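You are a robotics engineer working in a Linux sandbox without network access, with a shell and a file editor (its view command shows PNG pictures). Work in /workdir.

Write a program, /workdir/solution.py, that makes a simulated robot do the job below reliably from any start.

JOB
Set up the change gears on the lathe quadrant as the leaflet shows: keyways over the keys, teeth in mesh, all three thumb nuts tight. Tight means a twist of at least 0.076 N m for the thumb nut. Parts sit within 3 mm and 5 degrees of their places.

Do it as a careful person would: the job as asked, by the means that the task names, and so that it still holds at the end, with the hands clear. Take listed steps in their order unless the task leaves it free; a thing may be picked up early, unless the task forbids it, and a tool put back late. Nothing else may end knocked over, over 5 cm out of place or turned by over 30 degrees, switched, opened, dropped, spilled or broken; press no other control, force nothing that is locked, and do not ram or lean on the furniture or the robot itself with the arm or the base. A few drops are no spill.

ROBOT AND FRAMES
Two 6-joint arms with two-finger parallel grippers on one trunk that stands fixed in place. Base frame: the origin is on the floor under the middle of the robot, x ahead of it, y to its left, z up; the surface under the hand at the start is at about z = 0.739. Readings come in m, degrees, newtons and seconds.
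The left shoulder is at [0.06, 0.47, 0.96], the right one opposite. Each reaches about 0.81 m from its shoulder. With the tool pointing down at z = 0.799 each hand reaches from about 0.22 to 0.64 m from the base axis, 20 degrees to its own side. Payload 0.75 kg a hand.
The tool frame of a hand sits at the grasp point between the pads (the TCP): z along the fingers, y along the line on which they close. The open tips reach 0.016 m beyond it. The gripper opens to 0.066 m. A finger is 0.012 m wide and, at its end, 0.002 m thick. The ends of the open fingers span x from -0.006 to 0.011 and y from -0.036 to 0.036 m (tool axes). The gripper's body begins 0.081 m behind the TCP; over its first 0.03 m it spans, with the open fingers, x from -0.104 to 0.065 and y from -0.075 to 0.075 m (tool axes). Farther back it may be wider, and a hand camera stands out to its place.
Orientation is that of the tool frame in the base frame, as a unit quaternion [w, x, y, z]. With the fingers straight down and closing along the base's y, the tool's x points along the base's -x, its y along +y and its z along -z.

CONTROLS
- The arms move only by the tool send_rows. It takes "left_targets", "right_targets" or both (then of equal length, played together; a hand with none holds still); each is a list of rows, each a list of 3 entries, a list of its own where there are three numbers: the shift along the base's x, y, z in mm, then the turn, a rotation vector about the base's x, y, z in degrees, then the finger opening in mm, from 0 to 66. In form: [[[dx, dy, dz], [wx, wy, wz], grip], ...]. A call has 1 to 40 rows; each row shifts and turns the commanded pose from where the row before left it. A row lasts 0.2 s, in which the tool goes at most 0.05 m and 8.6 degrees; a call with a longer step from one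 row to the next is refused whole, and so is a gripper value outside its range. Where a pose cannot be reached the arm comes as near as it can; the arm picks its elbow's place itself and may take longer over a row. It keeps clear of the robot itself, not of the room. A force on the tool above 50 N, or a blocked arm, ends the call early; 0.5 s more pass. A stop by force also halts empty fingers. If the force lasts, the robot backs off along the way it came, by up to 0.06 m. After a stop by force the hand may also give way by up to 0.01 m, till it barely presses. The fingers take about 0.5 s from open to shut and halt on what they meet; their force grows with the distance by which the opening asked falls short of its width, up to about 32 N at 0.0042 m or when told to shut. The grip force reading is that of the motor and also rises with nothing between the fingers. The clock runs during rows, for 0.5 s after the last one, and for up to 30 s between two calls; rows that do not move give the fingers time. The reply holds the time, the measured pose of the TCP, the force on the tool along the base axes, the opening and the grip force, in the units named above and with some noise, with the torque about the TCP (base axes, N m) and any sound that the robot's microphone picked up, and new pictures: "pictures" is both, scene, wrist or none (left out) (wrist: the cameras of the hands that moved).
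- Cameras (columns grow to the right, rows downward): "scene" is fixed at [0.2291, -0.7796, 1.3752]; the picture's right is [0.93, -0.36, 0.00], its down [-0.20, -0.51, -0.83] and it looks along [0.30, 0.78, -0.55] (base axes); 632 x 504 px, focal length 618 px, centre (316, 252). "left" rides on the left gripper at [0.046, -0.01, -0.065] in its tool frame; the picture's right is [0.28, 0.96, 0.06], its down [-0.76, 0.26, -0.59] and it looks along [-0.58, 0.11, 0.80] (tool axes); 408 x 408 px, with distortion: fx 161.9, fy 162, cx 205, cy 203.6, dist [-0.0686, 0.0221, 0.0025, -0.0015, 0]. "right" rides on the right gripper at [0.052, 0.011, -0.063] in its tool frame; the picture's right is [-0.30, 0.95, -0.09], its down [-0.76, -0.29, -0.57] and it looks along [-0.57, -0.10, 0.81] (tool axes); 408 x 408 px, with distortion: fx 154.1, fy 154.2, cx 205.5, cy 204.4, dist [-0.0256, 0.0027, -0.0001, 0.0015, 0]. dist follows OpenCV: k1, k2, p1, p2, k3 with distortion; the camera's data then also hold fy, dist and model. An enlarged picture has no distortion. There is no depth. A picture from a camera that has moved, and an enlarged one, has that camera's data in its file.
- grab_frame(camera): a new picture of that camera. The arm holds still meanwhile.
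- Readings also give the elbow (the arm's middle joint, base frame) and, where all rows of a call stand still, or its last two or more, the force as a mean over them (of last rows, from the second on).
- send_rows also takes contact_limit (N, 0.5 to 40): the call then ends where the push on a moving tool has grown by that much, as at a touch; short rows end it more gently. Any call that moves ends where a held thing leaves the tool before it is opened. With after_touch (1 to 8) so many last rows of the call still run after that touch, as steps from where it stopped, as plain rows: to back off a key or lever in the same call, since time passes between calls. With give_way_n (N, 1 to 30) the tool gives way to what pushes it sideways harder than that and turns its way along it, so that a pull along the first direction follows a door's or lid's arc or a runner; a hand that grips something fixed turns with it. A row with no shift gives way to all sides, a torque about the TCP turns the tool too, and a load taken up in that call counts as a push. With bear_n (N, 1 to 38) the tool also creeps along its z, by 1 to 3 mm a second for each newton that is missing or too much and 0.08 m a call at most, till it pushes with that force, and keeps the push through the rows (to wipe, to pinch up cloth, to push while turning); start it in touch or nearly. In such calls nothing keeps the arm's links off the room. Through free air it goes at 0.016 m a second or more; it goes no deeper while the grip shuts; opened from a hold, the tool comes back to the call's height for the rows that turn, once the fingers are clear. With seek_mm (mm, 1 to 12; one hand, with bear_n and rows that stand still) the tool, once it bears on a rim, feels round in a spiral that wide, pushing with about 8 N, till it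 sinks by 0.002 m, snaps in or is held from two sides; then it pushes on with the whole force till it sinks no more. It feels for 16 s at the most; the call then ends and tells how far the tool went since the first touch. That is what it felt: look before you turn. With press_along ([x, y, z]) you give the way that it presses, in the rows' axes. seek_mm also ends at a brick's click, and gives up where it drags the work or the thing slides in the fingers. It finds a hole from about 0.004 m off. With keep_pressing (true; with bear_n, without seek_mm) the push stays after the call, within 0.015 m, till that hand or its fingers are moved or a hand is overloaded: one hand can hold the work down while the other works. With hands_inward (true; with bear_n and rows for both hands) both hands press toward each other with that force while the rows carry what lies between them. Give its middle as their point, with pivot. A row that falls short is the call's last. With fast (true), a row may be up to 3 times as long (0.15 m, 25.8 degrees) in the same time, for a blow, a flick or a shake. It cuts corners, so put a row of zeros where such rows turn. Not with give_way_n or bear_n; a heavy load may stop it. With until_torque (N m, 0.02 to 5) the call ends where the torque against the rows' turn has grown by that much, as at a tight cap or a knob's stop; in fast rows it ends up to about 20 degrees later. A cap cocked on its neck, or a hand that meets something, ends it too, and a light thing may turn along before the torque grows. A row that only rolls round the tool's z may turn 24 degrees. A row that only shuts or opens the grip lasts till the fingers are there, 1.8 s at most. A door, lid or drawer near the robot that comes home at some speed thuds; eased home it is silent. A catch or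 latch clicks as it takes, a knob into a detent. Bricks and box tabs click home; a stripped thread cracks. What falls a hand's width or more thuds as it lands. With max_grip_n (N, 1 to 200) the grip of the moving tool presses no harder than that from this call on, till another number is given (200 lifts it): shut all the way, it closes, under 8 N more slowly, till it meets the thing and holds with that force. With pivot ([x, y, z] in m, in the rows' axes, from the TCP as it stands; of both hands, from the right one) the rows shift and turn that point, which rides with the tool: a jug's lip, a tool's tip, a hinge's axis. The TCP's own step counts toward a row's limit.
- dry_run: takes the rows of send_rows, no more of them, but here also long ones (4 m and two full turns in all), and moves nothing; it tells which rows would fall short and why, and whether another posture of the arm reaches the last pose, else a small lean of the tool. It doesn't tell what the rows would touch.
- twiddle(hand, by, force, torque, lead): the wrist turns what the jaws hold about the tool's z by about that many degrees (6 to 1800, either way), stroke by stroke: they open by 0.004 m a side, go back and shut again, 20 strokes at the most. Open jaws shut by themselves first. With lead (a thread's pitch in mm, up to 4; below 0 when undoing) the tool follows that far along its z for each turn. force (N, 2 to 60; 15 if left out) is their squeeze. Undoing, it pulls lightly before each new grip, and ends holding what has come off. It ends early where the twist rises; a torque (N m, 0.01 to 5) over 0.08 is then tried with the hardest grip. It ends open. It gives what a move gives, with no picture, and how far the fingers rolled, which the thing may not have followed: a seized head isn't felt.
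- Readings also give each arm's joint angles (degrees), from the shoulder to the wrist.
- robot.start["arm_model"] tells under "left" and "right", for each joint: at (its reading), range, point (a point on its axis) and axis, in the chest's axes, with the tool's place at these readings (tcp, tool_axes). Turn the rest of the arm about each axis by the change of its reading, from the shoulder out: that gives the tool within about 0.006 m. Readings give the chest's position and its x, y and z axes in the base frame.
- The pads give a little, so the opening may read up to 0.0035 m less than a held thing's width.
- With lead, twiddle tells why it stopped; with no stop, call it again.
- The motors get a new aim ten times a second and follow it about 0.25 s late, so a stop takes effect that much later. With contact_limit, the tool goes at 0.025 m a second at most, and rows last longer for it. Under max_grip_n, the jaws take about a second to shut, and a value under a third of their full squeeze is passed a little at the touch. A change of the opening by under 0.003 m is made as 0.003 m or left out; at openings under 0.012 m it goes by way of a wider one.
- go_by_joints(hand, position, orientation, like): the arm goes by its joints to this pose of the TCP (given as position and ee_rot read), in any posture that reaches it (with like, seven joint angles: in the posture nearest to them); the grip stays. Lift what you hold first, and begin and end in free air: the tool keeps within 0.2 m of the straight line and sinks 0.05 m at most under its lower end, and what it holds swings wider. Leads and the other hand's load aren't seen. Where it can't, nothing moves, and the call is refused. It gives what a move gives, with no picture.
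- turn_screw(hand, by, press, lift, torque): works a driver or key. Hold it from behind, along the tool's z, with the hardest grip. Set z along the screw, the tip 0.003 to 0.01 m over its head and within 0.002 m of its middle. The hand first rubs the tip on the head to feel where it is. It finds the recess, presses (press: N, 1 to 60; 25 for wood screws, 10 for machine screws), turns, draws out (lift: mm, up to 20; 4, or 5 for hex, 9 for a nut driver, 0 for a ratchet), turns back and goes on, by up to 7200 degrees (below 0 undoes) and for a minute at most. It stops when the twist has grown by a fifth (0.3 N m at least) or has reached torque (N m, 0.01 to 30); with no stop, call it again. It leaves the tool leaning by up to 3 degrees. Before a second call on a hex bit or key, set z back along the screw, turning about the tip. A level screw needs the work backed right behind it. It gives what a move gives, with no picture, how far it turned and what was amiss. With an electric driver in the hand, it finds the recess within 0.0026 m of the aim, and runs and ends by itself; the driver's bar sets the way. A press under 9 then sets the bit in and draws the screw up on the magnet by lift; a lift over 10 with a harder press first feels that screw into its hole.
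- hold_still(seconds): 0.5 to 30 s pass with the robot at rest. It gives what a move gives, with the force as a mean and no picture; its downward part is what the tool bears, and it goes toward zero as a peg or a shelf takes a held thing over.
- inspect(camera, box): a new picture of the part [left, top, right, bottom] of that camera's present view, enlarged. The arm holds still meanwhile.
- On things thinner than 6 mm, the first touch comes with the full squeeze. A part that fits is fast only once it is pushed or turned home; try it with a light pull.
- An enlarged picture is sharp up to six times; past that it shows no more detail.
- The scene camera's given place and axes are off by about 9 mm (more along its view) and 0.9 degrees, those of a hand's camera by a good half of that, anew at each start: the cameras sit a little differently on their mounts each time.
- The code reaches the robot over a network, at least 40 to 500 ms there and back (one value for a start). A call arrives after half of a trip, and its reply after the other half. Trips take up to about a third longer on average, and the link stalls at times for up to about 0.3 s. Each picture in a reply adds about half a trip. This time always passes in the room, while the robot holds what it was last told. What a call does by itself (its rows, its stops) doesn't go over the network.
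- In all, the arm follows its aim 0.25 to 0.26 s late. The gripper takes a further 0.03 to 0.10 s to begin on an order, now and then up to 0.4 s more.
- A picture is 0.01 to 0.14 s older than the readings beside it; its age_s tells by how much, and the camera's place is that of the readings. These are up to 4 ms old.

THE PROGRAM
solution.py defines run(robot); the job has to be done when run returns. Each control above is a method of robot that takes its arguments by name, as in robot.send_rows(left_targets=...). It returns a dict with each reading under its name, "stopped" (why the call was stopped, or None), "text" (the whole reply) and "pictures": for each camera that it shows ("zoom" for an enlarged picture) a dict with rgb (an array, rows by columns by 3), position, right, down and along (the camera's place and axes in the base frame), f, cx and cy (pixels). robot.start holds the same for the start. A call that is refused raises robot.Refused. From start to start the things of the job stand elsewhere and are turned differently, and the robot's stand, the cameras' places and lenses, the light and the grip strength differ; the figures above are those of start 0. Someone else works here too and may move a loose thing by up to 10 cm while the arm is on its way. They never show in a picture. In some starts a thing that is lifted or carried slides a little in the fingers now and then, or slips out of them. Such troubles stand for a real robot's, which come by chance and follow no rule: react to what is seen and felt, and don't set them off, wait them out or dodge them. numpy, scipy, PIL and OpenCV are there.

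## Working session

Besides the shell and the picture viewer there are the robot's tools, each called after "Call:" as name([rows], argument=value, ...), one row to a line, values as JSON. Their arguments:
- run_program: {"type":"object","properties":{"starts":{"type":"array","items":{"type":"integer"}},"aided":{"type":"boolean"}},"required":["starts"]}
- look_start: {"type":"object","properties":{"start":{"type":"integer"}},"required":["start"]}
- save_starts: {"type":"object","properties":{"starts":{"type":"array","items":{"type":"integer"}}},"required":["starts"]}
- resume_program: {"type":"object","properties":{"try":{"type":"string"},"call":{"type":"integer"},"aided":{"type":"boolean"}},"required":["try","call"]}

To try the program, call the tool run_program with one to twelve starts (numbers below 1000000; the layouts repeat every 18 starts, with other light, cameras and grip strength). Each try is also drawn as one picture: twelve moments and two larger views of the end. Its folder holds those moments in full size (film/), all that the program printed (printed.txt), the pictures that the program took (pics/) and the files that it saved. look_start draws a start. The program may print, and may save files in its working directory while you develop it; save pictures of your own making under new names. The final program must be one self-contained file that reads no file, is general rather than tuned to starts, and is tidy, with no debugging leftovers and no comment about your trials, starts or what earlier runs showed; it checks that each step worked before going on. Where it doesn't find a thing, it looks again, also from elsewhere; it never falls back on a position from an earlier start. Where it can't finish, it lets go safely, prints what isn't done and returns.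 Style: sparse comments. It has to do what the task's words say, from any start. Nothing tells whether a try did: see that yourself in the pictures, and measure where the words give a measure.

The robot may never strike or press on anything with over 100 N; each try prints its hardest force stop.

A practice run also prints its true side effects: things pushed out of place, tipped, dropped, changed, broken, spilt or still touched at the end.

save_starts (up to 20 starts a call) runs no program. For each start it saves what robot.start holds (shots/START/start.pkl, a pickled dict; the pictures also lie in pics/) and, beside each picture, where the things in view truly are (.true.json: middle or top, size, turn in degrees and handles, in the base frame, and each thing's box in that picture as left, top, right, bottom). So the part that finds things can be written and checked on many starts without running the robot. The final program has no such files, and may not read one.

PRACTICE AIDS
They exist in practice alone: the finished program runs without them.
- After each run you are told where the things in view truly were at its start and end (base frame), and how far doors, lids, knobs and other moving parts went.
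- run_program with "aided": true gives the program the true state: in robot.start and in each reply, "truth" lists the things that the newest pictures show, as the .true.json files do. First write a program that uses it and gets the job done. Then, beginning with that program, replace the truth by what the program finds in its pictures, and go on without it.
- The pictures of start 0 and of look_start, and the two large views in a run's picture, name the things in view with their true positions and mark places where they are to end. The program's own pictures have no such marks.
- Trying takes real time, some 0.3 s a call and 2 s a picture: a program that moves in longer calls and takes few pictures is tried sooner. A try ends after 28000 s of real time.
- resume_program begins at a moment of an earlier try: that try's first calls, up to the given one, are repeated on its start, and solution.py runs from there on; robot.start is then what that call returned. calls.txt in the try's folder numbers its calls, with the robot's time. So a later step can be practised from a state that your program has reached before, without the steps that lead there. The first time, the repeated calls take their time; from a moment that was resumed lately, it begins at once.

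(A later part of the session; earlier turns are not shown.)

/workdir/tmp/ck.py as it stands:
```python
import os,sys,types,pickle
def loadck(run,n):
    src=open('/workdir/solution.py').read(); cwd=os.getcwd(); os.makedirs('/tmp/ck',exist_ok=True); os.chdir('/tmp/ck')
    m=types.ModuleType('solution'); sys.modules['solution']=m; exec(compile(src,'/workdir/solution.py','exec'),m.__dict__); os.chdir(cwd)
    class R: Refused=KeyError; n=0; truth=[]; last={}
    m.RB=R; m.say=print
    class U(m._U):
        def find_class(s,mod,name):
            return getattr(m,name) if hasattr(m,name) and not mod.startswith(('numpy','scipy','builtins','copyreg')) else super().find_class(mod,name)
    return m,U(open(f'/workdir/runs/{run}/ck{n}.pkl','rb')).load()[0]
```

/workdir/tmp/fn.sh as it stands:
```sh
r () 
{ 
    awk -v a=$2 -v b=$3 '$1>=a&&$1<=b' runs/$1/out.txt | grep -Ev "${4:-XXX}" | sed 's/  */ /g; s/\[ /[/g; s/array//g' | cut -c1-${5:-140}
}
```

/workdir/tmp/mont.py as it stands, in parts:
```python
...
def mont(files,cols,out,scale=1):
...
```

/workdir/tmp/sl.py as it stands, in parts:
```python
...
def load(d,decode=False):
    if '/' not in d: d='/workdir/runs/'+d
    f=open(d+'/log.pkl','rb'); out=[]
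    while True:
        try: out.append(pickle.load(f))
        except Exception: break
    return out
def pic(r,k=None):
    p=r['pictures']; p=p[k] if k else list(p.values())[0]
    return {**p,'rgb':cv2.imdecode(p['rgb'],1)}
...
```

View /workdir/runs/045_start36/film.png

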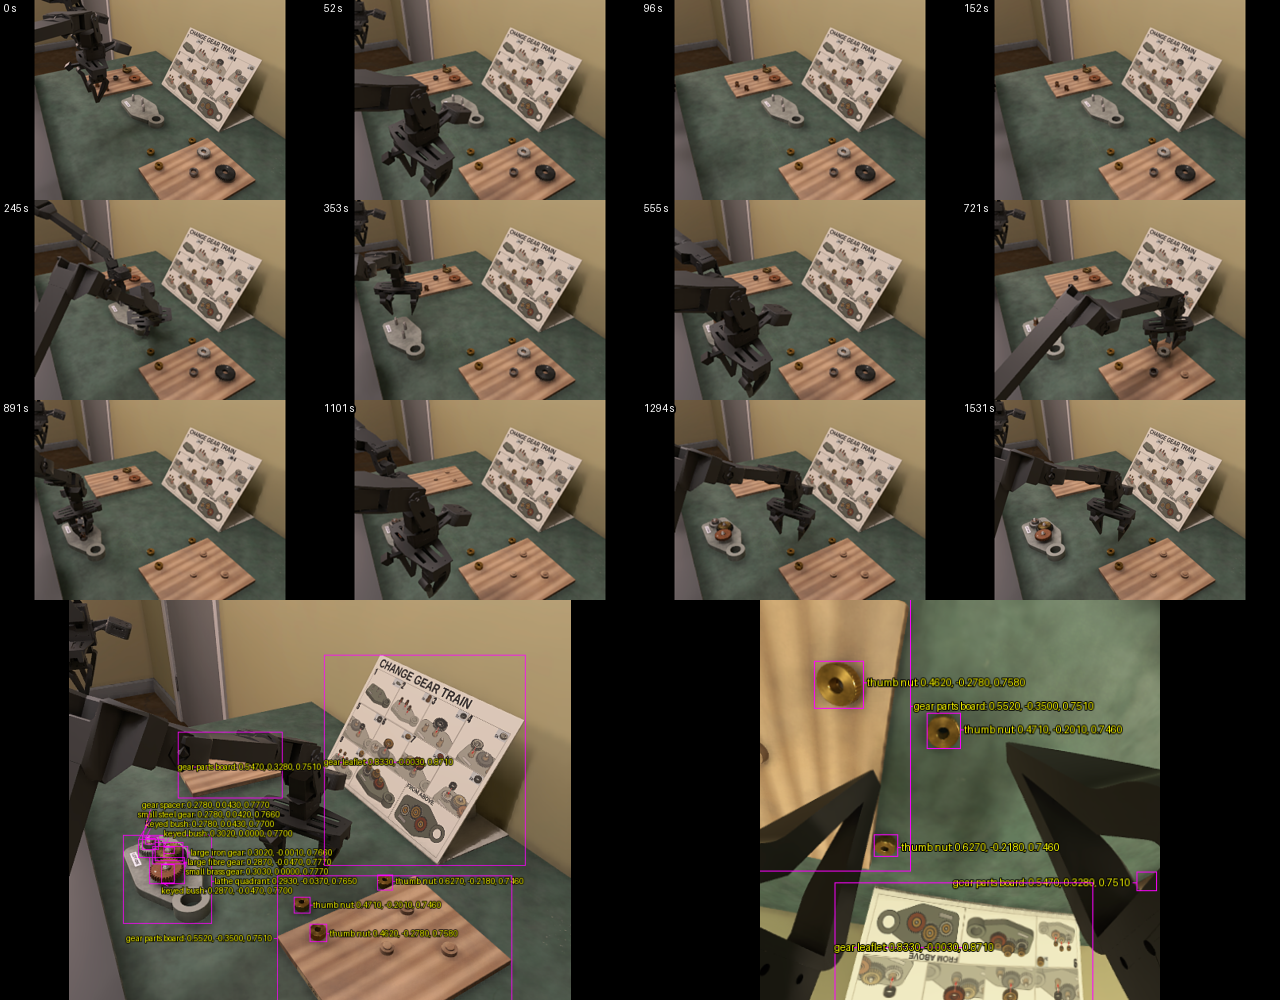

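```bash
cd /workdir/tmp && cat > t36.py <<'E'
from ck import *
import sl
m,J=loadck('045_start36',733)
import numpy as np, cv2
L=[]
f=open('/workdir/runs/045_start36/log.pkl','rb')
import pickle
while True:
    e=pickle.load(f)
    if e[1]>62: break
    L.append(e)
for e in L:
    if e[0]=='inspect' and e[2]['camera']=='scene': print(e[1],e[2]); 
E
python3 t36.py; cat ../src/b_vision.py | head -80; grep -n "class Camera" -A70 ../src/d_belief.py
```

```text
7 {'camera': 'scene', 'box': [49, 137, 509, 504]}
8 {'camera': 'scene', 'box': [207, 228, 337, 332]}
47 {'camera': 'scene', 'box': [0, 0, 632, 504]}
48 {'camera': 'scene', 'box': [16, 182, 421, 504]}
49 {'camera': 'scene', 'box': [0, 258, 309, 504]}
50 {'camera': 'scene', 'box': [0, 254, 255, 457]}
51 {'camera': 'scene', 'box': [0, 198, 189, 349]}
52 {'camera': 'scene', 'box': [0, 155, 146, 272]}
53 {'camera': 'scene', 'box': [191, 199, 574, 504]}
54 {'camera': 'scene', 'box': [137, 267, 434, 504]}
55 {'camera': 'scene', 'box': [100, 220, 342, 414]}
56 {'camera': 'scene', 'box': [72, 164, 277, 328]}
57 {'camera': 'scene', 'box': [51, 122, 230, 264]}
58 {'camera': 'scene', 'box': [326, 260, 632, 504]}
59 {'camera': 'scene', 'box': [259, 256, 544, 484]}
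60 {'camera': 'scene', 'box': [206, 191, 441, 378]}
61 {'camera': 'scene', 'box': [167, 143, 367, 302]}
62 {'camera': 'scene', 'box': [136, 106, 310, 244]}
from a_geom import *
#---


# ---------------------------------------------------------------- fitting shapes to pictures

class View:
    """An undistorted picture. `T` is the camera's pose as told, `hidden` marks pixels to ignore."""

    def __init__(self, pic):
        self.rgb, self.f = pic["rgb"], pic["f"]
        self.c = np.array([pic["cx"], pic["cy"]]) - 0.5
        self.size = np.array(self.rgb.shape[1::-1])
        axes = np.array([pic["right"], pic["down"], pic["along"]]).T
        self.T = pose(np.array(pic["position"]) * 1000, Rotation.from_matrix(axes).as_matrix())
        self.hidden = np.zeros(self.rgb.shape[:2], np.uint8)
        log = cv2.log(cv2.GaussianBlur(self.rgb.astype(np.float32), (0, 0), 0.8) + 20)
        self.tone = cv2.transform(log, np.float32([[.3, .55, .15], [1.2, -1.2, 0], [.4, .4, -.8]]))
        self.maps, self.q = {}, None

    def uv(self, P):
        return self.f * P[..., :2] / np.maximum(P[..., 2:], 1.0) + self.c

    def rays(self, uv):
        d = (np.asarray(uv, float) - self.c) / self.f
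        return unit(np.concatenate([d, np.ones_like(d[..., :1])], -1))

    def shows(self, uv):
        i = np.clip(uv, 0, self.size - 1).round().astype(int)
        return ((uv > 2) & (uv < self.size - 3)).all(-1) & (self.hidden[i[..., 1], i[..., 0]] == 0)

    def hide(self, uv):
        hull = cv2.convexHull(np.int32(np.clip(uv, -30000, 30000)))
        cv2.fillConvexPoly(self.hidden, hull, 1)
        cv2.polylines(self.hidden, [hull], True, 1, 7)

    def hide_edges(self, T, edges, width):
        ends = apply(T, edges[:, None, :3] + edges[:, None, 3:] * [[-1.3], [1.3]])
        for (a, b), depth in zip(self.uv(ends).round().astype(int).tolist(), ends[:, 0, 2]):
            cv2.line(self.hidden, a, b, 1, int(width * self.f / depth) + 2)

    def sample(self, uv, image=None):
        grid = np.float32(uv).reshape(-1, uv.shape[-2], 2)
        out = cv2.remap(self.tone if image is None else image, grid, None, cv2.INTER_LINEAR,
                        borderMode=cv2.BORDER_REPLICATE)
        return out.reshape(uv.shape[:-1] + out.shape[2:])

    def project(self, T, edges):
        P = apply(T, edges[:, :3])
        uv = self.uv(P)
        t = unit(self.uv(P + 0.01 * edges[:, 3:6] @ T[:3, :3].T) - uv)
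        return P, uv, np.c_[-t[:, 1], t[:, 0]]

    def edge_maps(self, step):
        """Evidence for an edge in each of eight directions, on a grid of `step` pixels."""
        if step not in self.maps:
            tone = cv2.GaussianBlur(self.tone, (0, 0), max(0.3 * step, step - 2.2))
            gx, gy = cv2.Sobel(tone, -1, 1, 0) / 8, cv2.Sobel(tone, -1, 0, 1) / 8
            xx, xy, yy = (cv2.transform(g, np.ones((1, 3))) for g in (gx * gx, gx * gy, gy * gy))
            power, maps = xx + yy + 1e-9, []
            for a in np.arange(8) * np.pi / 8:
                c, s = float(np.cos(a)), float(np.sin(a))
                share = (c * c * xx + 2 * c * s * xy + s * s * yy) / power
                m = cv2.pow(share, 6) * power / (power + 0.015 ** 2)
                m = cv2.GaussianBlur(m, (0, 0), 0.5 * step) - 0.7 * cv2.blur(m, (8 * step + 9,) * 2)
                maps.append((m * (self.hidden == 0))[::step, ::step])
            self.maps[step] = np.array(maps)
        return self.maps[step]

    def nearest_edges(self, uv, normals, reach):
        """Distance along each normal to the likeliest edge, and how clear that edge is."""
        k = np.arange(-reach - 1.5, reach + 1.6, 0.5)
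        grid = uv[:, None] + normals[:, None] * k[:, None]
        along = 1.5 * np.c_[normals[:, 1], -normals[:, 0]][:, None]
        left, mid, right = (self.sample(grid + j * along) for j in (-1, 0, 1))
        profile = (left + mid + right) / 3
        slope = norm(profile[:, 2:] - profile[:, :-2], axis=2)
        askew = norm(right - left, axis=2)[:, 2:-2] / 3
        a, b, c = slope[:, :-2], slope[:, 1:-1], slope[:, 2:]
        peak = (b >= a) & (b > c)
97:class Camera(Frame):
98-    """The fixed camera, or the one that rides on `arm`."""
99-
100-    def __init__(self, robot, name, belief, arm=None):
101-        self.robot, self.name, self.arm = robot, name, arm
102-        self.wide = View(robot.start["pictures"][name])
103-        if arm:
104-            super().__init__(belief, inv(arm.read) @ self.wide.T, [3.5, 3.5, 5, 0.5, 0.5, 0.5])
105-        else:
106-            super().__init__(belief, self.wide.T, [8, 8, 8, 0.7, 0.7, 0.7])
107-
108-    def state(self, q=None):
109-        M, dM = super().state()
110-        if not self.arm:
111-            return M, dM
112-        T, dT = self.arm.state(q)
113-        return T @ M, lever(T[:3, :3] @ M[:3, 3]) @ dT + both(T) @ dM
114-
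115-    @property
116-    def mount(self):
117-        return super().state()[0]
118-
119-    def to_view(self, T):
120-        """A pose of the base frame as the camera sees it, shrunk to the kit's nominal size."""
121-        T = inv(self.pose) @ T
122-        return pose(T[:3, 3] / self.belief.scale, T)
123-
124-    def to_base(self, T):
125-        return self.pose @ pose(T[:3, 3] * self.belief.scale, T)
126-
127-    def snap(self, points, margin=0.0):
128-        """An enlarged picture that takes in these points."""
129-        size, P = self.wide.size, apply(inv(self.pose), points)
130-        uv = self.wide.uv(np.vstack([P + (X + Y) * margin, P - (X + Y) * margin])).clip(0, size)
131-        half = size / 2 * np.clip(1.05 * (np.ptp(uv, axis=0) / size).max(), 1 / 6, 1)
132-        middle = np.clip((uv.min(0) + uv.max(0)) / 2, half, size - half)
133-        box = np.r_[middle - half, middle + half].round().astype(int).tolist()
134-        view = View(self.robot.inspect(camera=self.name, box=box)["pictures"]["zoom"])
135-        if self.arm:
136-            view.q = self.arm.q = self.arm.chain.inverse(view.T @ inv(self.base), self.arm.q)
137-            for side in (-1, 1):
138-                tip, back = (view.uv(apply(inv(self.mount), finger(self.arm.opening, side, k))) for k in (0, 1))
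139-                view.hide(np.vstack([tip, tip + 6 * (back - tip)]))
140-        return view
```

View /workdir/tmp/a.png

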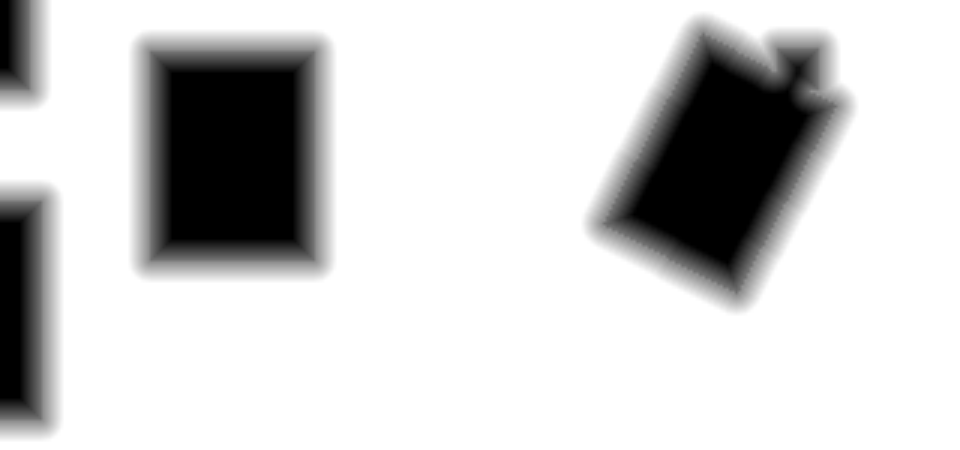

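```bash
cd /workdir/tmp && cat stats.py | head -20; cat > bs.py <<'E'
import json,glob,numpy as np
np.set_printoptions(precision=1,suppress=True,linewidth=200)
for s in range(20):
    T={}
    for f in glob.glob(f'/workdir/shots/{s}/pics/*.true.json'):
        d=json.load(open(f)); d=d if isinstance(d,list) else d.get('things',d.get('truth'))
        for t in d: T[(t['name'],tuple(t['centre']))]=t
    T=list(T.values())
    q=[t for t in T if 'quad' in t['name']][0]
    out=f"{s} q{np.array(q['size'])[0]*1000:.0f} "
    for b in sorted([t for t in T if 'board' in t['name']],key=lambda t:-t['centre'][1]):
        c=np.array(b['centre'])*1000; a=np.radians(b['yaw']); R=np.array([[np.cos(a),-np.sin(a)],[np.sin(a),np.cos(a)]])
        pegs=[((np.array(t['centre'])[:2]*1000-c[:2])@R).round().astype(int).tolist() for t in sorted(T,key=lambda t:t['size'][0]) if ('spacer' in t['name'] or t['name'].endswith('gear')) and np.linalg.norm(np.array(t['centre'])[:2]*1000-c[:2])<180]
        out+=f"| {c[:2]} {np.array(b['size'])*1000} y{b['yaw']:.0f} {pegs} "
    print(out)
E
python3 bs.py
```

```text
import json,pickle,numpy as np,glob
def truth(s):
    T=[]
    for c in ['scene','left','right']:
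        for t in json.load(open(f'shots/{s}/pics/000_{c}.true.json'))['things']:
            if not any(u['name']==t['name'] and u['centre']==t['centre'] for u in T): T.append(t)
    return T
if __name__=='__main__':
  ab={'lathe quadrant':'Q','keyed bush':'b','small steel gear':'st','large iron gear':'ir','small brass gear':'br','large fibre gear':'fi','gear spacer':'sp','thumb nut':'n','gear parts board':'B'}
  sizes={}
  for s in range(18):
    T=truth(s); st=pickle.load(open(f'shots/{s}/start.pkl','rb'))
    print(s,' '.join(f"{ab.get(t['name'],t['name'])}({t['centre'][0]*1000:.0f},{t['centre'][1]*1000:.0f}"+(f",{t['foot_top_z'][0]*1000:.0f},y{t['yaw']:.0f}" if t['name'] in('lathe quadrant','gear parts board') else '')+(f",T{t['tilt']}" if t['tilt'] else '')+")" for t in T if ab.get(t['name']) in 'Q b n B'.split()+[None]))
    for t in T: sizes.setdefault(t['name'],[]).append(tuple(t['size']))
    p=st['pictures']
    print('     ',np.round(p['scene']['position'],2),p['scene']['f'],p['left']['f'],p['left'].get('model'),p['left']['rgb'].shape,p['right']['f'],p['right'].get('model'))
  for k,v in sizes.items(): print(k,sorted(set(v)))
0 q234 | [547. 328.] [221. 281.  24.] y-90 [[0, -10], [-50, 70], [50, 70]] | [ 552. -350.] [221. 281.  24.] y-86 [[0, -10], [-50, 71], [51, 71]] 
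1 q224 | [549. 249.] [227. 289.  25.] y-98 [[0, -10], [-52, 73], [51, 73]] | [ 507. -373.] [227. 289.  25.] y-88 [[0, -11], [-53, 72], [51, 72]] 
2 q232 
3 q230 | [501. 266.] [227. 289.  25.] y-85 [[0, -10], [-52, 72], [52, 73]] | [ 554. -347.] [227. 289.  25.] y-86 [[0, -11], [-51, 72], [52, 72]] 
4 q205 | [510. 275.] [227. 289.  25.] y-93 [[1, -10], [-52, 72], [51, 73]] | [ 578. -324.] [227. 289.  25.] y-102 [[0, -10], [-52, 72], [51, 72]] 
5 q224 
6 q206 | [ 562. -293.] [227. 289.  25.] y-73 [[0, -9], [-51, 73], [52, 72]] 
7 q210 | [555. 247.] [227. 289.  25.] y-81 [[0, -10], [-52, 72], [51, 72]] | [ 525. -320.] [227. 289.  25.] y-89 [[0, -10], [-52, 72], [51, 72]] 
8 q231 | [539. 294.] [210. 267.  23.] y-87 [[0, -9], [-48, 67], [48, 67]] | [ 531. -309.] [210. 267.  23.] y-108 [[0, -9], [-48, 66], [48, 67]] 
9 q209 | [542. 256.] [212. 270.  23.] y-94 [[0, -10], [-48, 68], [48, 67]] | [ 571. -325.] [212. 270.  23.] y-84 [[0, -9], [-48, 67], [48, 67]] 
10 q229 | [605. 337.] [209. 266.  23.] y-96 [[0, -9], [-47, 66], [47, 66]] | [ 557. -271.] [209. 266.  23.] y-83 [[1, -9], [-47, 66], [47, 67]] 
11 q230 | [ 586. -291.] [204. 260.  22.] y-77 [[0, -8], [-46, 66], [47, 65]] 
12 q234 | [526. 226.] [227. 289.  25.] y-101 [[0, -11], [-52, 72], [52, 71]] | [ 602. -396.] [227. 289.  25.] y-89 [[0, -11], [-52, 72], [51, 72]] 
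13 q235 | [582. 206.] [227. 289.  25.] y-97 [[0, -10], [-51, 72], [52, 72]] | [ 529. -350.] [227. 289.  25.] y-96 [[0, -10], [-51, 72], [53, 72]] 
14 q239 | [504. 361.] [227. 289.  25.] y-88 [[0, -10], [-52, 72], [52, 72]] | [ 588. -254.] [227. 289.  25.] y-80 [[0, -10], [-51, 72], [51, 72]] 
15 q237 | [ 553. -275.] [213. 272.  23.] y-77 [[0, -9], [-49, 68], [49, 68]] 
16 q227 | [518. 338.] [227. 289.  25.] y-85 [[0, -10], [-51, 73], [52, 72]] | [ 558. -224.] [227. 289.  25.] y-81 [[-1, -10], [-51, 73], [52, 73]] 
17 q239 | [499. 325.] [227. 289.  25.] y-73 [[0, -9], [-51, 72], [52, 73]] | [ 561. -289.] [227. 289.  25.] y-82 [[0, -10], [-52, 72], [51, 73]] 
18 q234 | [ 552. -350.] [221. 281.  24.] y-86 [[0, -10], [-50, 71], [51, 71]] 
19 q224 | [549. 249.] [227. 289.  25.] y-98 [[0, -10], [-52, 73], [51, 73]] | [ 507. -373.] [227. 289.  25.] y-88 [[0, -11], [-53, 72], [51, 72]] 
```

```bash
cd /workdir && . tmp/fn.sh; grep " CK " runs/045_start48/out.txt; r 045_start48 47 260 "look|PEG" 170 | head -70
```

```text
0 CK 0 survey
126 CK 1 draw_near
480 CK 2 get_bearings
504 CK 3 mount bush A 16.4
1064 CK 4 mount bush B 16.4
1628 CK 5 mount bush C 16.4
2184 CK 6 mount iron gear B 19.4
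2622 CK 7 mount steel gear A 19.4
2744 CK 8 mount spacer C 19.4
2819 CK 9 mount brass gear B 29.4
2864 CK 10 mount fibre gear C 29.4
2951 CK 11 mount spacer A 29.4
2992 CK 12 mount thumb nut A 39.9
3331 CK 13 mount thumb nut B 39.9
3474 CK 14 mount thumb nut C 39.9
61 id scene [443. 45. 741.] 0.71 bush 0 [4.9 -1. 6.6 23. ]
62 id scene [595. 160. 741.] 1.82 fibre gear 0 [10.3 -2.9 -13.1 63.1]
63 id scene [596. -401. 741.] 0.72 spacer 0 [3.4 -2.7 2.5 -56. ]
64 id scene [680. -351. 741.] 1.70 steel gear 0 [7.7 -9.9 -9.7 -152.4]
65 id scene [615. 263. 741.] 1.84 brass gear 0 [11. -2.2 -14.9 -51.3]
66 id scene [525. 226. 741.] 0.69 spacer 0 [6.1 -1.9 3.7 68. ]
67 id scene [443. -176. 741.] 0.71 thumb nut 0 [3. 0.7 10. 153. ]
68 id scene [426. 187. 741.] 0.69 bush 0 [6. -1.8 3.6 -11.9]
69 id scene [513. -352. 741.] 0.64 thumb nut 0 [1.8 0.6 8.7 157. ]
70 id scene [680. -454. 741.] 1.60 iron gear 20 [4.3 -6.2 -2.2 159.9]
71 id scene [477. 255. 741.] 0.68 bush 0 [6.7 -1.8 2.7 -134. ]
99 id scene [453. -187. 741.] 0.56 thumb nut 0 [2.9 1. 10.3 153. ]
126 CK 1 draw_near
```

```bash
cd /workdir && . tmp/fn.sh; r 045_start48 3400 3730 "PEG" 170 | head -70
```

```text
3408 rolled B 46.25 -143.78 0.15 23.80 False F2 q-81 nut 295,13 780 y104 t0
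3411 look left quadrant 0.50 seen 0.71 inn [-0. -0.2 0.3 -0.1 -0. -0. ] err [4.8 -2.6 0.3 -0.7]
3412 measure left thumb nut 0.67 seen 1.00 inn [0.2 -0.3 -0.9 -0.5 0.1 -0. ] err [5.8 -2.5 -0.9 -104.7]
3416 rolled B 45.36 -144.10 0.14 24.30 False F1 q-81 nut 295,13 779 y174 t0
3419 look left quadrant 0.48 seen 0.70 inn [-0.1 -0. 0.1 -0.2 0.1 0. ] err [4.7 -2.5 0.2 -0.7]
3420 measure left thumb nut 0.66 seen 1.00 inn [0. -0.3 -1. -0.5 -0. 0. ] err [5.6 -2.5 -1. -174.7]
3424 rolled B 44.31 -144.20 0.09 23.80 False F-1 q-81 nut 295,13 778 y-115 t0
3427 look left quadrant 0.48 seen 0.70 inn [0.1 -0.2 0. -0.2 0.1 0.1] err [4.8 -2.6 0.1 -0.6]
3428 measure left thumb nut 0.61 seen 1.00 inn [0.1 -0.4 -0.8 -0.2 0. 0. ] err [5.8 -2.6 -1. 114.4]
3436 rolled B 43.46 -143.67 0.14 23.90 False F1 q-81 nut 295,13 777 y-45 t0
3439 look left quadrant 0.48 seen 0.71 inn [-0.3 0.2 0.2 -0.1 0.1 0.1] err [4.5 -2.3 0.2 -0.6]
3440 measure left thumb nut 0.64 seen 1.00 inn [0.1 -0.3 -1.1 -0.5 0.1 0. ] err [5.4 -2.2 -1.2 44.4]
3447 rolled B 42.31 -144.29 0.11 24.30 False F-1 q-81 nut 295,13 776 y26 t0
3450 look left quadrant 0.47 seen 0.70 inn [0.1 -0. 0.1 -0.1 0.1 0.1] err [4.7 -2.2 0.2 -0.5]
3451 measure left thumb nut 0.60 seen 1.00 inn [0.2 -0.3 -0.9 0. -0. -0. ] err [5.6 -2.2 -1.1 -26.6]
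3456 TEXT ['stopped in row 21 (left hand): the torque grew by the amount asked; the commanded pose is now the measured one']
3456 rolled B 41.37 -6.36 -0.21 23.60 True F0 q-81 nut 295,13 776 y-125 t0
3457 pull 0.13 0.31 23.60 F0 q-81 nut 295,13 776 y-126 t0
3460 look left quadrant 0.49 seen 0.70 inn [0.2 -0.1 0.1 -0.1 0.1 0. ] err [4.8 -2.2 0.2 -0.6]
3461 measure left thumb nut 0.62 seen 1.00 inn [0. -0.3 -0.7 -0.5 0.1 -0. ] err [5.6 -2.2 -1.9 125.4]
3471 pull 0.13 0.35 23.60 F1 q-81 nut 295,13 776 y-126 t0
3474 CK 14 mount thumb nut C 39.9
3478 look right thumb nut 0.42 seen 1.00 inn [1.3 -0.9 -3.7 -0. 0.8 -1.1] err [243.5 -103.6 6.9 89.9]
3478 flip 0.23 0.12
3478 plan thumb nut right 334.95 [(35, 0.91, -91)]
3483 look right thumb nut 0.32 seen 1.00 inn [-0.4 0.2 -0.4 -0.4 0.3 -0.6] err [243.1 -103.4 6.7 89.2]
3483 SETBACK the thumb nut has moved
3564 id right [697. -451. 742.] 0.45 thumb nut 0 [245.8 -104.1 3.8 91. ]
3567 look right thumb nut 0.43 seen 1.00 inn [-1.5 0.7 1.6 0.5 0.8 -0.1] err [243.9 -103.3 6.1 90.9]
3567 flip 0.23 0.13
3567 SETBACK the thumb nut is out of reach
3614 id scene [671. -447. 742.] 0.46 thumb nut 0 [238.8 -98.8 16.7 91. ]
3618 look right thumb nut 0.42 seen 1.00 inn [2.8 -1.4 -4.3 0.1 1.2 -2. ] err [243.4 -103.5 7.1 89. ]
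3618 flip 0.23 0.13
3618 plan thumb nut right 318.31 [(35, 0.91, -91)]
3622 look right thumb nut 0.34 seen 1.00 inn [-0.1 0.2 0.9 -0. 0. -0.2] err [243.3 -103.3 8.2 88.8]
3627 look right thumb nut 0.39 seen 1.00 inn [-0.5 -0.5 -0.8 0. -0.1 -0.1] err [242.7 -103.8 6.9 88.8]
3632 close_in [1.1 0.1 2.4 0. -0.2 -0.1]
3633 clasp 24.10 25.39
3636 measure right thumb nut 0.33 seen 0.77 inn [1. -0.6 0.6 0.2 0.2 -0. ] err [229.4 -105.8 71.2 88.1]
3636 hold [1. -0.3 0. 0.1 -0.3 0. ]
3643 lower 2.50 [3.3 3.1 16. 0.5 0.1 -0.1]
3650 look right thumb nut 0.32 seen 1.00 inn [-3.4 -0.7 0.5 0.1 -0. 0.1] err [-121.3 -58.5 21.7 -171.7]
3650 SETBACK the thumb nut is not where it was
3694 id scene [289. -268. 742.] 0.44 thumb nut 30 [-122.6 -59. 28.1 8.7]
3697 look right thumb nut 0.28 seen 1.00 inn [2.6 3.7 2.2 2.6 -0.6 0.2] err [-120. -60. 20. 8.4]
3697 SETBACK the thumb nut is not where it was
3724 id scene [289. -268. 742.] 0.40 thumb nut 30 [-123.3 -61.6 22.2 -19.3]
3727 look right thumb nut 0.27 seen 1.00 inn [2.9 3.7 4.1 2. -1.7 0.2] err [-120.4 -60.4 20.7 -19.2]
3727 SETBACK the thumb nut is not where it was
```

```bash
cd /workdir/tmp && cat tr.py; cat sf.py; python3 tr.py 045_start48 0-130 nut | head -30
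```

```text
from sl import *
run=sys.argv[1]; a,b=map(int,sys.argv[2].split('-')); names=sys.argv[3].split(','); 
for e in load(run):
    if e[0]=='fit' or not(a<=e[1]<=b) or e[0]=='inspect': continue
    r=e[3]; s='left' if 'left_targets' in e[2] else 'right'
    T=[t for t in r.get('truth',[]) if any(n in t['name'] for n in names)]
    p=np.array(r[s+'_position'])
    T=[t for t in T if 'quad' in t['name'] or norm((np.array(t['centre'])-p)[:2])<.04]
    print(e[1],s[0],(p*1000).round(1),r[s+'_force'],round(r[s+'_opening']*1000,1),' | '.join(f"{t["name"].split()[1][:2]}{[round(x*1000) for x in t['centre'][:2]+t['foot_top_z']]} y{t['yaw']:.0f} t{t.get('tilt')}" for t in T))
from sl import *; from mont import mont
def show(run,ns,size=400,cols=4,crop=1.5,out='/workdir/tmp/a.png'):
    P={};ims=[];F={}
    for e in load(run):
        if e[0]=='fit': F.setdefault(e[1],[]).append(e[3])
        elif isinstance(e[3],dict) and e[3].get('pictures') and e[1] in ns: P[e[1]]=e[3]
    for n in ns:
        if n not in P: continue
        v=View(pic(P[n]))
        if n not in F: im=cv2.resize(v.rgb[...,::-1],None,fx=size/v.size.max(),fy=size/v.size.max()); cv2.putText(im,str(n),(3,14),0,0.45,(0,255,255),1); ims.append(im)
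        for f in F.get(n,[]):
            v.hidden=cv2.imdecode(f['hidden'],0); uv=v.uv(apply(f['T'],f['edges'][:,:3]))
            ims.append(drawfit(v,f['T'],f['edges'].astype(float),crop if crop and np.ptp(uv,axis=0).max()*crop<v.size.max() else None,size,f"{n} {f['name']} {f['score']:.2f}"))
    if out: mont(ims,min(cols,len(ims)),out)
    return ims
if __name__=='__main__':
    a=sys.argv[1:]; o={}; ims=[]; runs=[]
    for x in a:
        if '=' in x: k,v=x.split('='); o[k]=eval(v)
        elif 'start' in x: runs.append((x,[]))
        elif '-' in x: p,q=x.split('-'); runs[-1][1].extend(range(int(p),int(q)+1))
        else: runs[-1][1].append(int(x))
    for r,ns in runs: ims+=show(r,ns,out=None,**o)
    mont(ims,min(o.get('cols',4),len(ims)),'/workdir/tmp/a.png')
0 r [ 466.8 -331.8  978.7] [0.3, 0.1, -0.3] 66.1 nu[432, -348, 725, 761] y-91 t90
1 r [ 467.6 -331.7  978.9] [4.9, 2.1, 0.6] 66.1 nu[432, -348, 725, 761] y-91 t90
2 l [ 282.7   59.7 1041.9] [0.3, 2.1, -1.4] 66.1 
3 l [110.2 189.  998.6] [2.9, -6.2, 2.1] 66.1 
4 r [ 467.6 -331.6  978.9] [4.1, 1.8, 1.4] 66.1 nu[432, -348, 725, 761] y-91 t90
5 r [ 467.1 -332.   988.3] [1.1, -0.6, -4.3] 66.1 nu[432, -348, 725, 761] y-91 t90
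6 r [ 110.4 -190.7  999.3] [2.3, 6.5, 1.3] 66.1 
9 r [ 260.3 -419.9  959.7] [5.9, 2.5, 2.8] 66.1 
10 l [418.5 -18.2 906.1] [-9.8, 13.4, -2.0] 66.1 
11 l [419.7 -20.1 906.9] [0.7, -2.1, 2.7] 30.1 
13 l [418.7 -18.5 906.5] [-6.0, 8.0, -0.2] 66.1 
15 l [522.3  31.2 911.7] [7.4, -7.5, -0.1] 66.1 
17 l [528.4  16.  850.5] [0.4, 0.9, 2.5] 66.1 
19 l [487.2   5.8 862.7] [6.7, -9.0, -3.4] 66.1 
21 l [550.2  28.  841.4] [-9.3, 6.1, 1.1] 66.1 
23 l [510.   33.  925.1] [7.4, -7.7, -1.2] 66.1 
25 l [252.4 420.7 962. ] [5.9, -2.1, 0.6] 66.1 
26 r [442.5 -69.9 902.5] [-9.6, -11.3, -0.6] 66.1 
27 r [442.3 -68.9 902.6] [-10.0, -9.5, -1.3] 30.1 
29 r [442.8 -69.2 902.8] [-10.0, -10.8, -1.2] 66.1 
31 r [539.  -62.9 911.3] [-13.3, -11.1, -1.4] 66.1 
33 r [540.3 -61.7 863.5] [-0.3, 0.4, 2.7] 66.1 
35 r [ 534.6 -120.   869.7] [10.7, 6.0, -3.7] 66.1 
37 r [526.5 -40.8 847.5] [-11.3, -14.7, -0.1] 66.1 
39 r [519.7 -78.7 934.6] [13.5, 11.9, 0.9] 66.1 
41 l [251.5 421.  991. ] [-0.4, -1.2, -4.5] 66.1 
42 l [111.7 198.7 999. ] [0.0, 6.7, -3.5] 66.1 
43 r [518.3 -77.5 991.3] [-13.0, -10.6, -4.1] 66.1 
44 r [ 101.8 -194.1 1000.2] [2.4, 6.3, 1.7] 66.1 
127 l [111.7 197.9 999.1] [-0.1, 0.3, 0.4] 66.1 
```

```bash
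cd /workdir/tmp && cat > vb.py <<'E'
# pictures (cropped) in which a true thing near xy is shown
from sl import *; from mont import mont
run=sys.argv[1]; a,b=map(int,sys.argv[2].split('-')); name=sys.argv[3]; xy=np.array(eval(sys.argv[4]))
f=open('/workdir/runs/'+run+'/log.pkl','rb'); ims=[]
while True:
    try: e=pickle.load(f)
    except Exception: break
    if e[0]=='fit': continue
    if e[1]>b: break
    if e[1]<a or e[0]!='inspect': continue
    p=pic(e[3]); 
    for t in e[3].get('truth',[]):
        if name in t['name'] and norm(np.array(t['centre'][:2])*1000-xy)<15:
            P=np.array([p['right'],p['down'],p['along']])@(np.array(t['centre'])-p['position'])
            if P[2]<0.03: continue
            uv=p['f']*P[:2]/P[2]+[p['cx'],p['cy']]; r=p['f']*0.045/P[2]
            h,w=p['rgb'].shape[:2]
            if not(0<uv[0]<w and 0<uv[1]<h): continue
            k=140/r; im=cv2.warpAffine(p['rgb'][...,::-1],np.float32([[k,0,140-k*uv[0]],[0,k,140-k*uv[1]]]),(280,280),flags=cv2.INTER_CUBIC)
            cv2.putText(im,f"{e[1]} {e[2]['camera']} r{r:.0f} t{t['tilt']}",(3,14),0,0.45,(0,255,255),1); ims.append((r,im))
print(len(ims))
if len(ims)>16: ims=ims[::len(ims)//16+1]
mont([i for _,i in ims],4,'/workdir/tmp/a.png')
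E
python3 vb.py 045_start48 47-300 nut 432,-348
```

```text
32
```

View /workdir/tmp/a.png

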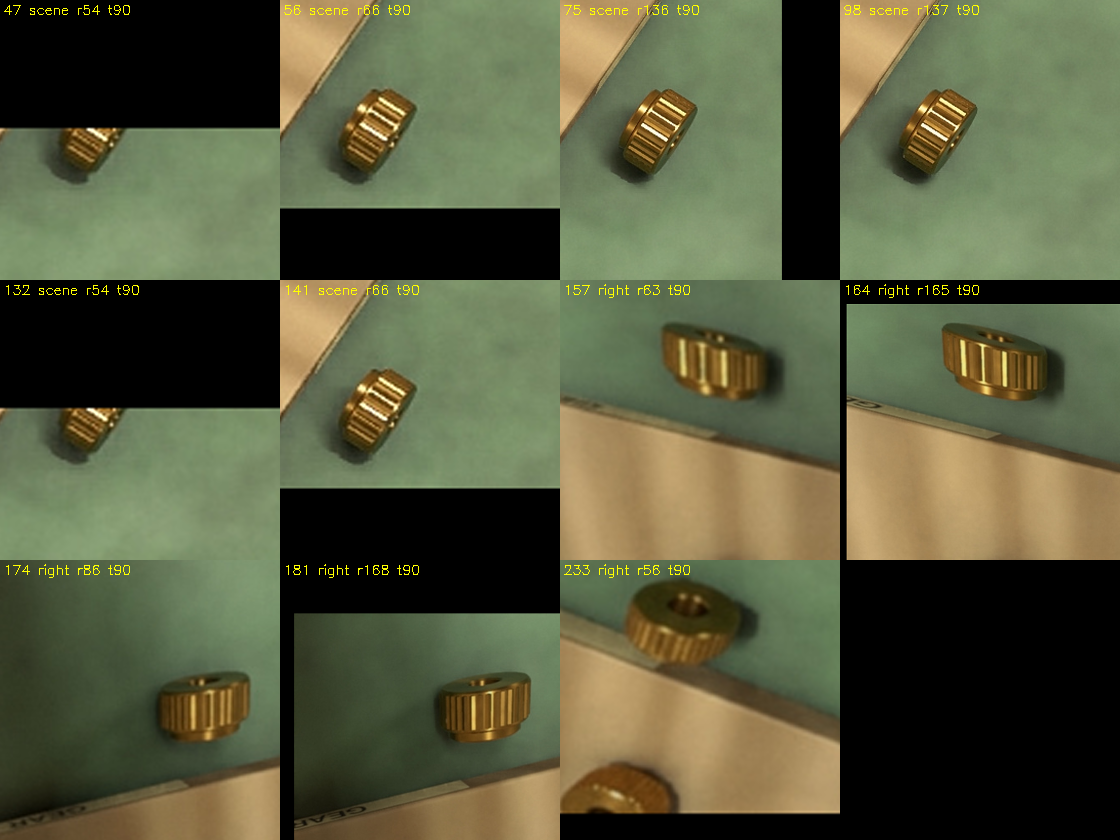

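```bash
cd /workdir && sed -n 80,200p src/b_vision.py; cat src/c_shapes.py
```

```text
        peak = (b >= a) & (b > c)
        at = np.where(peak, k[2:-2] + 0.25 * (a - c) / np.minimum(a - 2 * b + c, -1e-9), 0)
        clear = peak * b * b / (b * b + 0.02 ** 2 + 6 * askew ** 2)
        best = np.arange(len(uv)), (clear * np.exp(-0.5 * (at / (0.6 * reach)) ** 2)).argmax(1)
        return at[best], clear[best] * self.shows(uv)

    def support(self, T, edges, blur=0.9):
        _, uv, normals = self.project(T, edges)
        d, w = self.nearest_edges(uv, normals, 2 * blur)
        return w * np.exp(-0.5 * (d / blur) ** 2), self.shows(uv)


def slide(view, T, edges, reach, step):
    """Scores of the shape's outline for every shift of up to `reach` grid cells."""
    maps = view.edge_maps(step)
    _, uv, normals = view.project(T, edges)
    bins = np.round(np.arctan2(normals[:, 1], normals[:, 0]) * 8 / np.pi).astype(int) % 8
    cells = {tuple(cell) for cell in np.c_[np.round(uv / step).astype(int) - reach, bins].tolist()}
    n = 2 * reach + 1
    total = np.zeros((n, n), np.float32)
    for x, y, k in cells:
        x0, y0, x1, y1 = max(x, 0), max(y, 0), min(x + n, maps.shape[2]), min(y + n, maps.shape[1])
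        if x0 < x1 and y0 < y1:
            total[y0 - y:y1 - y, x0 - x:x1 - x] += maps[k, y0:y1, x0:x1]
    return total / len(cells)


def shifted(view, T, pixels, depth):
    return pose(np.r_[pixels, 0] * depth / view.f) @ T


def refine(views, edges, T, guess, stiffness, reaches):
    for reach in reaches:
        rows = []
        for view in views:
            P, uv, normals = view.project(T, edges)
            d, w = view.nearest_edges(uv, normals, reach)
            G = np.c_[normals * view.f, -(normals * (uv - view.c)).sum(1)] / np.maximum(P[:, 2:], 1)
            rows.append(np.c_[G, np.radians(np.cross(P - T[:3, 3], G)), d, w])
        rows = np.vstack(rows)
        J, d, x, noise = rows[:, :6], rows[:, 6], np.zeros(6), max(0.4 * reach, 0.8)
        pull = stiffness @ offset(T, guess)
        for _ in range(4):
            w = rows[:, 7] / (1 + ((d - J @ x) / noise) ** 2) ** 2 / (2 * noise) ** 2
            x = np.linalg.solve(J.T @ (J * w[:, None]) + stiffness, J.T @ (w * d) - pull)
        T = nudge(T, x)
    return T, J.T @ (J * w[:, None])


class Fit:
    """A shape's pose in the camera's frame, with the share of its outline in view and borne out."""

    def __init__(self, views, edges, T, info):
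        hits, shown = (np.concatenate(x) for x in zip(*(v.support(T, edges) for v in views)))
        self.T, self.info, self.views = T, info, views
        self.seen, self.score = shown.mean(), hits.sum() / (shown.sum() + 10)
        self.merit = (hits - 0.15 * shown).mean()


def spread(T, shift, tilt, turn=0.01, depth=None):
    """Covariance of a pose: `tilt` and `turn` about the shape's own axes, `depth` along the view."""
    ray, axis = unit(T[:3, 3]), T[:3, 2]
    C = np.diag([shift ** 2] * 3 + [tilt ** 2] * 3).astype(float)
    C[:3, :3] += ((depth or shift) ** 2 - shift ** 2) * np.outer(ray, ray)
    C[3:, 3:] += (turn ** 2 - tilt ** 2) * np.outer(axis, axis)
    return C


def locate(views, shape, guess, cov, tries=30, keep=4):
    """Best pose of a shape near `guess`, in pictures taken from one place."""
    view, edges, stiffness = views[0], shape(inv(guess)[:3, 3]), inv(cov)
    P = apply(guess, edges[:, :3])
    inside = ((view.uv(P) > -60) & (view.uv(P) < view.size + 60)).all(1) & (P[:, 2] > 15)
    if inside.sum() < 12:
        return Fit(views, edges, guess, np.zeros((6, 6)))
    depth, few = np.median(P[inside, 2]), edges[inside][::1 + inside.sum() // 220]
    pixels = min(2.5 * np.sqrt(min(cov[0, 0], cov[1, 1])) * view.f / depth + 6, 200)
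    step, found = 2 if pixels < 50 else 3, []
    reach = int(pixels / step)
    draws = np.random.default_rng(1).standard_normal((tries, 6)) @ np.linalg.cholesky(cov).T
    ray = unit(guess[:3, 3])
    draws[:, :3], draws[0] = np.outer(draws[:, :3] @ ray, ray), 0
    k = np.arange(-reach, reach + 1) / reach
    fade = 1 - 0.1 * (k[:, None] ** 2 + k ** 2)
    for d in draws:
        T = nudge(guess, d)
        _, top, _, at = cv2.minMaxLoc(slide(view, T, few, reach, step) * fade)
        found.append((top, shifted(view, T, (np.array(at) - reach) * step, depth)))
    found.sort(key=lambda f: -f[0])
    starts, fits = [guess] + [f[1] for f in found[:keep]], []
    for _ in range(3):
        fits += [Fit([view], few, *refine([view], few, T, guess, stiffness, (6, 4, 3, 2))) for T in starts]
        T = max(fits, key=lambda f: f.merit - 0.002 * offset(f.T, guess) @ stiffness @ offset(f.T, guess)).T
        starts = [pose(T[:3, 3] * k, T) for k in (0.984, 1.016)]
    edges = shape(inv(T)[:3, 3])
    return Fit(views, edges, *refine(views, edges, T, guess, stiffness, (4, 2.5, 2, 2)))
from b_vision import *
#---


# ---------------------------------------------------------------- shapes of the kit, at nominal size
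# An outline is an array of edge points with their tangents. A solid is a ring:
# (x, y, inner radius, outer radius, bottom, top).

def circle(r, z, centre=(0, 0), n=None):
    n = n or int(np.clip(4 * r, 16, 72))
    a = (np.arange(n) + 0.5) * 2 * np.pi / n
    s, c = np.sin(a), np.cos(a)
    return np.stack([centre[0] + r * c, centre[1] + r * s, z + 0 * a, -s, c, 0 * a], 1)


def line(a, b, n):
    a, b = np.array(a, float), np.array(b, float)
    return np.hstack([a + (np.arange(n)[:, None] + 0.5) / n * (b - a), np.tile(unit(b - a), (n, 1))])


def polyline(points, counts):
    return np.vstack([line(a, b, n) for a, b, n in zip(points, points[1:], counts)])


def flanks(eye, r, bottom, top, centre=(0, 0)):
    d = eye[:2] - centre
    a, b = np.arctan2(d[1], d[0]), np.arccos(r / max(norm(d), r))
    feet = [centre + r * np.array([np.cos(t), np.sin(t)]) for t in (a - b, a + b)]
    return np.vstack([line([*p, bottom], [*p, top], int(top - bottom)) for p in feet])


def moved(T, edges):
    return np.hstack([apply(T, edges[:, :3]), edges[:, 3:] @ T[:3, :3].T])


def unhidden(edges, eye, solids):
    P = edges[:, :3]
    ray, clear = eye - P + 1e-6, np.ones(len(P), bool)
    for x, y, inner, outer, bottom, top in solids:
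        ends = np.sort([(bottom + 0.2 - P[:, 2]) / ray[:, 2], (top - 0.2 - P[:, 2]) / ray[:, 2]], 0).clip(0, 1)
        p, d = P[:, :2] - [x, y], ray[:, :2]
        nearest = np.clip(-(p * d).sum(1) / (d * d).sum(1), *ends)
        a, b, least = (np.hypot(*(p + d * t[:, None]).T) for t in (*ends, nearest))
        clear &= (ends[1] <= ends[0]) | (least > outer - 0.15) | (np.maximum(a, b) < inner + 0.1)
    return edges[clear]


class Kind:
    """A turned part, standing on its origin with its key or keyway along x."""

    def __init__(self, name, solids, rings, width, grip_z, key=np.zeros((0, 6)), teeth=0):
        self.name, self.width, self.grip_z, self.key, self.teeth = name, width, grip_z, key, teeth
        self.solids = np.c_[np.zeros((len(solids), 2)), solids]
        self.rings = np.vstack([circle(r, z) for r, z in rings])
        self.radius, self.height = max(width / 2, *self.solids[:, 3]), self.rings[:, 2].max()
        self.points = np.vstack([circle(self.radius, z, n=16)[:, :3] for z in (0, self.height)])
        tooth = np.vstack([line([width / 2 - 3.45, 0.7 * s, 9.63], [width / 2, 0.29 * s, 9.63], 2) for s in (-1, 1)])
        self.marks = np.vstack([key] + [moved(spin(360 * k / teeth), tooth) for k in range(teeth)])

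    def body(self, eye):
        """The edges that look the same however the part is turned about its axis."""
        sides = [] if self.teeth else [flanks(eye, *solid[3:]) for solid in self.solids]
        return unhidden(np.vstack([self.rings] + sides), eye, self.solids)

    def outline(self, eye):
        return np.vstack([self.body(eye), unhidden(self.marks, eye, self.solids)])

    def sketch(self, eye):
        """The part as it looks from afar, where teeth blur into a disc."""
        if not self.teeth:
            return self.body(eye)
        r = self.radius - 1
        edges = [circle(r, 0.5), circle(r, 9.5), circle(8.1, 9.5), flanks(eye, r, 0.5, 9.5)]
        return unhidden(np.vstack(edges), eye, self.solids)

    def on_stud(self, z):
        """The part as it looks at that height on its stud, which fills the bore."""
        kind, core = copy.copy(self), [(self.solids[0, 2] - 0.1, SHOULDER), (3.9, TIP - 1.3)]
        kind.solids = np.vstack([self.solids] + [(0, 0, -1, r, 0, max(top - z, 1)) for r, top in core])
        return kind

    def stances(self, tilt):
        """The part resting with this tilt, facing every way."""
        c, s = abs(np.cos(np.radians(tilt))), np.sin(np.radians(tilt))
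        T = pose((self.radius * s + self.height / 2 * c) * Z, rot(tilt * Y)) @ pose(-self.height / 2 * Z)
        return [spin(a) @ T for a in range(0, 360, 30 if s > 0.1 else 360)]


KEY = np.vstack([polyline([[9.6, 1.96, 3], [9.6, 1.96, 20.7], [9.6, 1.02, 22.56], [9.6, 0, 22.56]], [8, 4, 3]),
                 line([8, 1.02, 22.56], [9.6, 1.02, 22.56], 3), line([8, 1.96, 20.7], [9.6, 1.96, 20.7], 3),
                 polyline([[8, 1.96, 3], [9.6, 1.96, 3], [9.6, 0, 3]], [2, 3])])
KEY = np.vstack([KEY, KEY * [1, -1, 1, 1, -1, 1]])
KEYWAY = polyline([[8.6, 2.24, 10], [9.94, 2.24, 10], [9.94, -2.24, 10], [8.6, -2.24, 10]], [4, 10, 4])
BORE = [(8.81, 10), (8.08, 9.28), (8.08, 0.72)]


def gear(name, teeth):
    radius = 0.75 * (teeth + 2)
    return Kind(name, [(8.08, radius - 1, 0.5, 9.3)], BORE + [(12.8, 10)], 2 * radius, 2, KEYWAY, teeth)


IRON, STEEL = gear("iron gear", 36), gear("steel gear", 26)
BRASS, FIBRE = gear("brass gear", 28), gear("fibre gear", 34)
SPACER = Kind("spacer", [(8.08, 13, 0.6, 9.3)], BORE + [(12.51, 10), (13, 9.44), (13, 0.4)], 26, 2, KEYWAY)
BUSH = Kind("bush", [(5.08, 8, 3, 22.8), (5.08, 11, 0.5, 2.3)],
            [(7.49, 23.5), (8, 22.87), (5.59, 23.5), (5.08, 22.9), (11, 0.34), (11, 2.28), (10.6, 3), (5.59, 0)],
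            16, 8, KEY)
BUSH_TOP = Kind("bush", [(5.08, 8, 13, 22.8)], [(7.49, 23.5), (8, 22.87), (5.59, 23.5)], 16, 8, KEY[KEY[:, 2] > 13])
NUT = Kind("thumb nut", [(4.33, 11.8, 3.5, 13.4), (4.33, 10, 0.55, 3.5)],
           [(11.52, 14), (12, 13.43), (4.84, 14), (4.33, 13.45), (12, 3.5), (10, 3), (10, 0.55), (9.5, 0), (4.84, 0),
            (4.33, 0.55)], 24, 5.5)
BOSS = Kind("boss", [(15.9, 29.1, 0, 21.2)], [(29.1, 21.85), (15.9, 21.25)], 58.2, 0)
WALL = Kind("wall of the boss", [(-1, 6.6, 0, 21.2)], [(6.6, 21.2)], 15.3, 13)
STUD = Kind("stud", [(-1, 5, 0, 23.5)], [(5, 23.5)], 10, 9)
PEGS = [Kind("peg", [(-1, r, 0, 8), (-1, 7.4, 8, 12)], [(r, 0), (r, 8), (7.4, 8), (7.4, 12)], 2 * r, 0) for r in (11, 13)]
GEARS = [IRON, STEEL, BRASS, FIBRE]

STUDS = {"A": (-76.46, -1.91), "B": (-32.57, 14.08), "C": (8.66, -7.83)}
FOOT, PLATE, LOWER, UPPER, SHOULDER, TIP = -1.5, 16.4, 19.4, 29.4, 39.9, 47.6
BOSS_AT = 82 * X
STUD_SOLIDS = np.array([(*c, -1, r, PLATE, top) for c in STUDS.values() for r, top in ((4.9, SHOULDER), (3.9, 46.3))])
STUD_RINGS = np.vstack([circle(r, z, c) for c in STUDS.values() for r, z in ((5, PLATE), (4.9, SHOULDER), (2.93, TIP))])


def plate_rim():
    corners = np.array([[66.44, 26.78], [1.5, 58.2], [-111, 44.09], [-111, -44.09], [1.5, -58.2], [66.44, -26.78]])
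    edges, last = [], corners[0]
    for i, r in enumerate((41.9, 18.6, 18.6, 41.9), 1):
        a, b = unit(corners[i] - corners[i - 1]), unit(corners[i + 1] - corners[i])
        bend = np.arccos(a @ b)
        begin = corners[i] - a * r * np.tan(bend / 2)
        centre, t = begin + r * np.array([-a[1], a[0]]), np.arctan2(a[1], a[0]) + bend * np.arange(0.05, 1, 0.1)
        edges += [line([*last, 0], [*begin, 0], int(norm(begin - last) / 2.5)),
                  np.c_[centre[0] + r * np.sin(t), centre[1] - r * np.cos(t), 0 * t, np.cos(t), np.sin(t), 0 * t]]
        last = corners[i] + b * r * np.tan(bend / 2)
    return np.vstack(edges + [line([*last, 0], [*corners[5], 0], 24)])


RIM = plate_rim()
FOOTPRINT = np.vstack([RIM[::4, :3], circle(BOSS.radius, 0, BOSS_AT, 16)[:, :3]])


def plate_outline(eye):
    out = np.c_[RIM[:, 4], -RIM[:, 3], RIM[:, 5]]
    facing, fillet = ((eye - RIM[:, :3]) * out).sum(1), 2.1
    near, sight = facing > 0, unit(np.c_[facing + fillet, eye[2] - PLATE + fillet + 0 * facing])
    top = RIM.copy()
    top[:, :3] += out * np.where(near, -0.29, fillet * (sight[:, 1] - 1))[:, None]
    top[:, 2] = np.where(near, 14.7, PLATE - fillet * (1 + sight[:, 0]))
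    sides = [flanks(eye, *side, c) for c in STUDS.values() for side in ((5, 18, 38), (4, 42.5, 46))]
    return np.vstack([RIM[near], top, STUD_RINGS] + sides)


# Corners of a finger in the tool's frame, counted from its inner face: at the tip and farther back.
FINGER_TIP = np.array([[8.4, 0, 16.3], [-1.5, 0, 16], [8.35, 1.76, 16.3], [-1.5, 1.76, 16]])
FINGER_BACK = np.array([[19.4, 5.64, -40], [-21.6, 5.64, -40], [19.5, 26.6, -40], [-21.6, 26.6, -40]])


def finger(opening, side, back):
    return (FINGER_TIP + back * (FINGER_BACK - FINGER_TIP) + (opening / 2 - 0.09) * Y) * [1, side, 1]


def finger_outline(opening):
    edges = []
    for side in (-1, 1):
        tip, back = finger(opening, side, 0), finger(opening, side, 0.45)
        edges += [line(tip[0], tip[1], 14), line(tip[0], tip[2], 3), line(tip[1], back[1], 24),
                  line(tip[2], back[2], 24)]
    return np.vstack(edges)


def hand_points(opening):
    fingers = np.vstack([finger(opening, side, back) for side in (-1, 1) for back in (0, .07, .15, .25, .4, .6, .8, 1)])
    body = list(itertools.product(np.linspace(-104, 65, 9), np.linspace(-75, 75, 8), [-81]))
    camera = list(itertools.product((35, 55, 72), (-35, -12, 12, 35), [-62]))
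    return np.vstack([fingers, (fingers[::2] + fingers[1::2]) / 2, body, camera])
```

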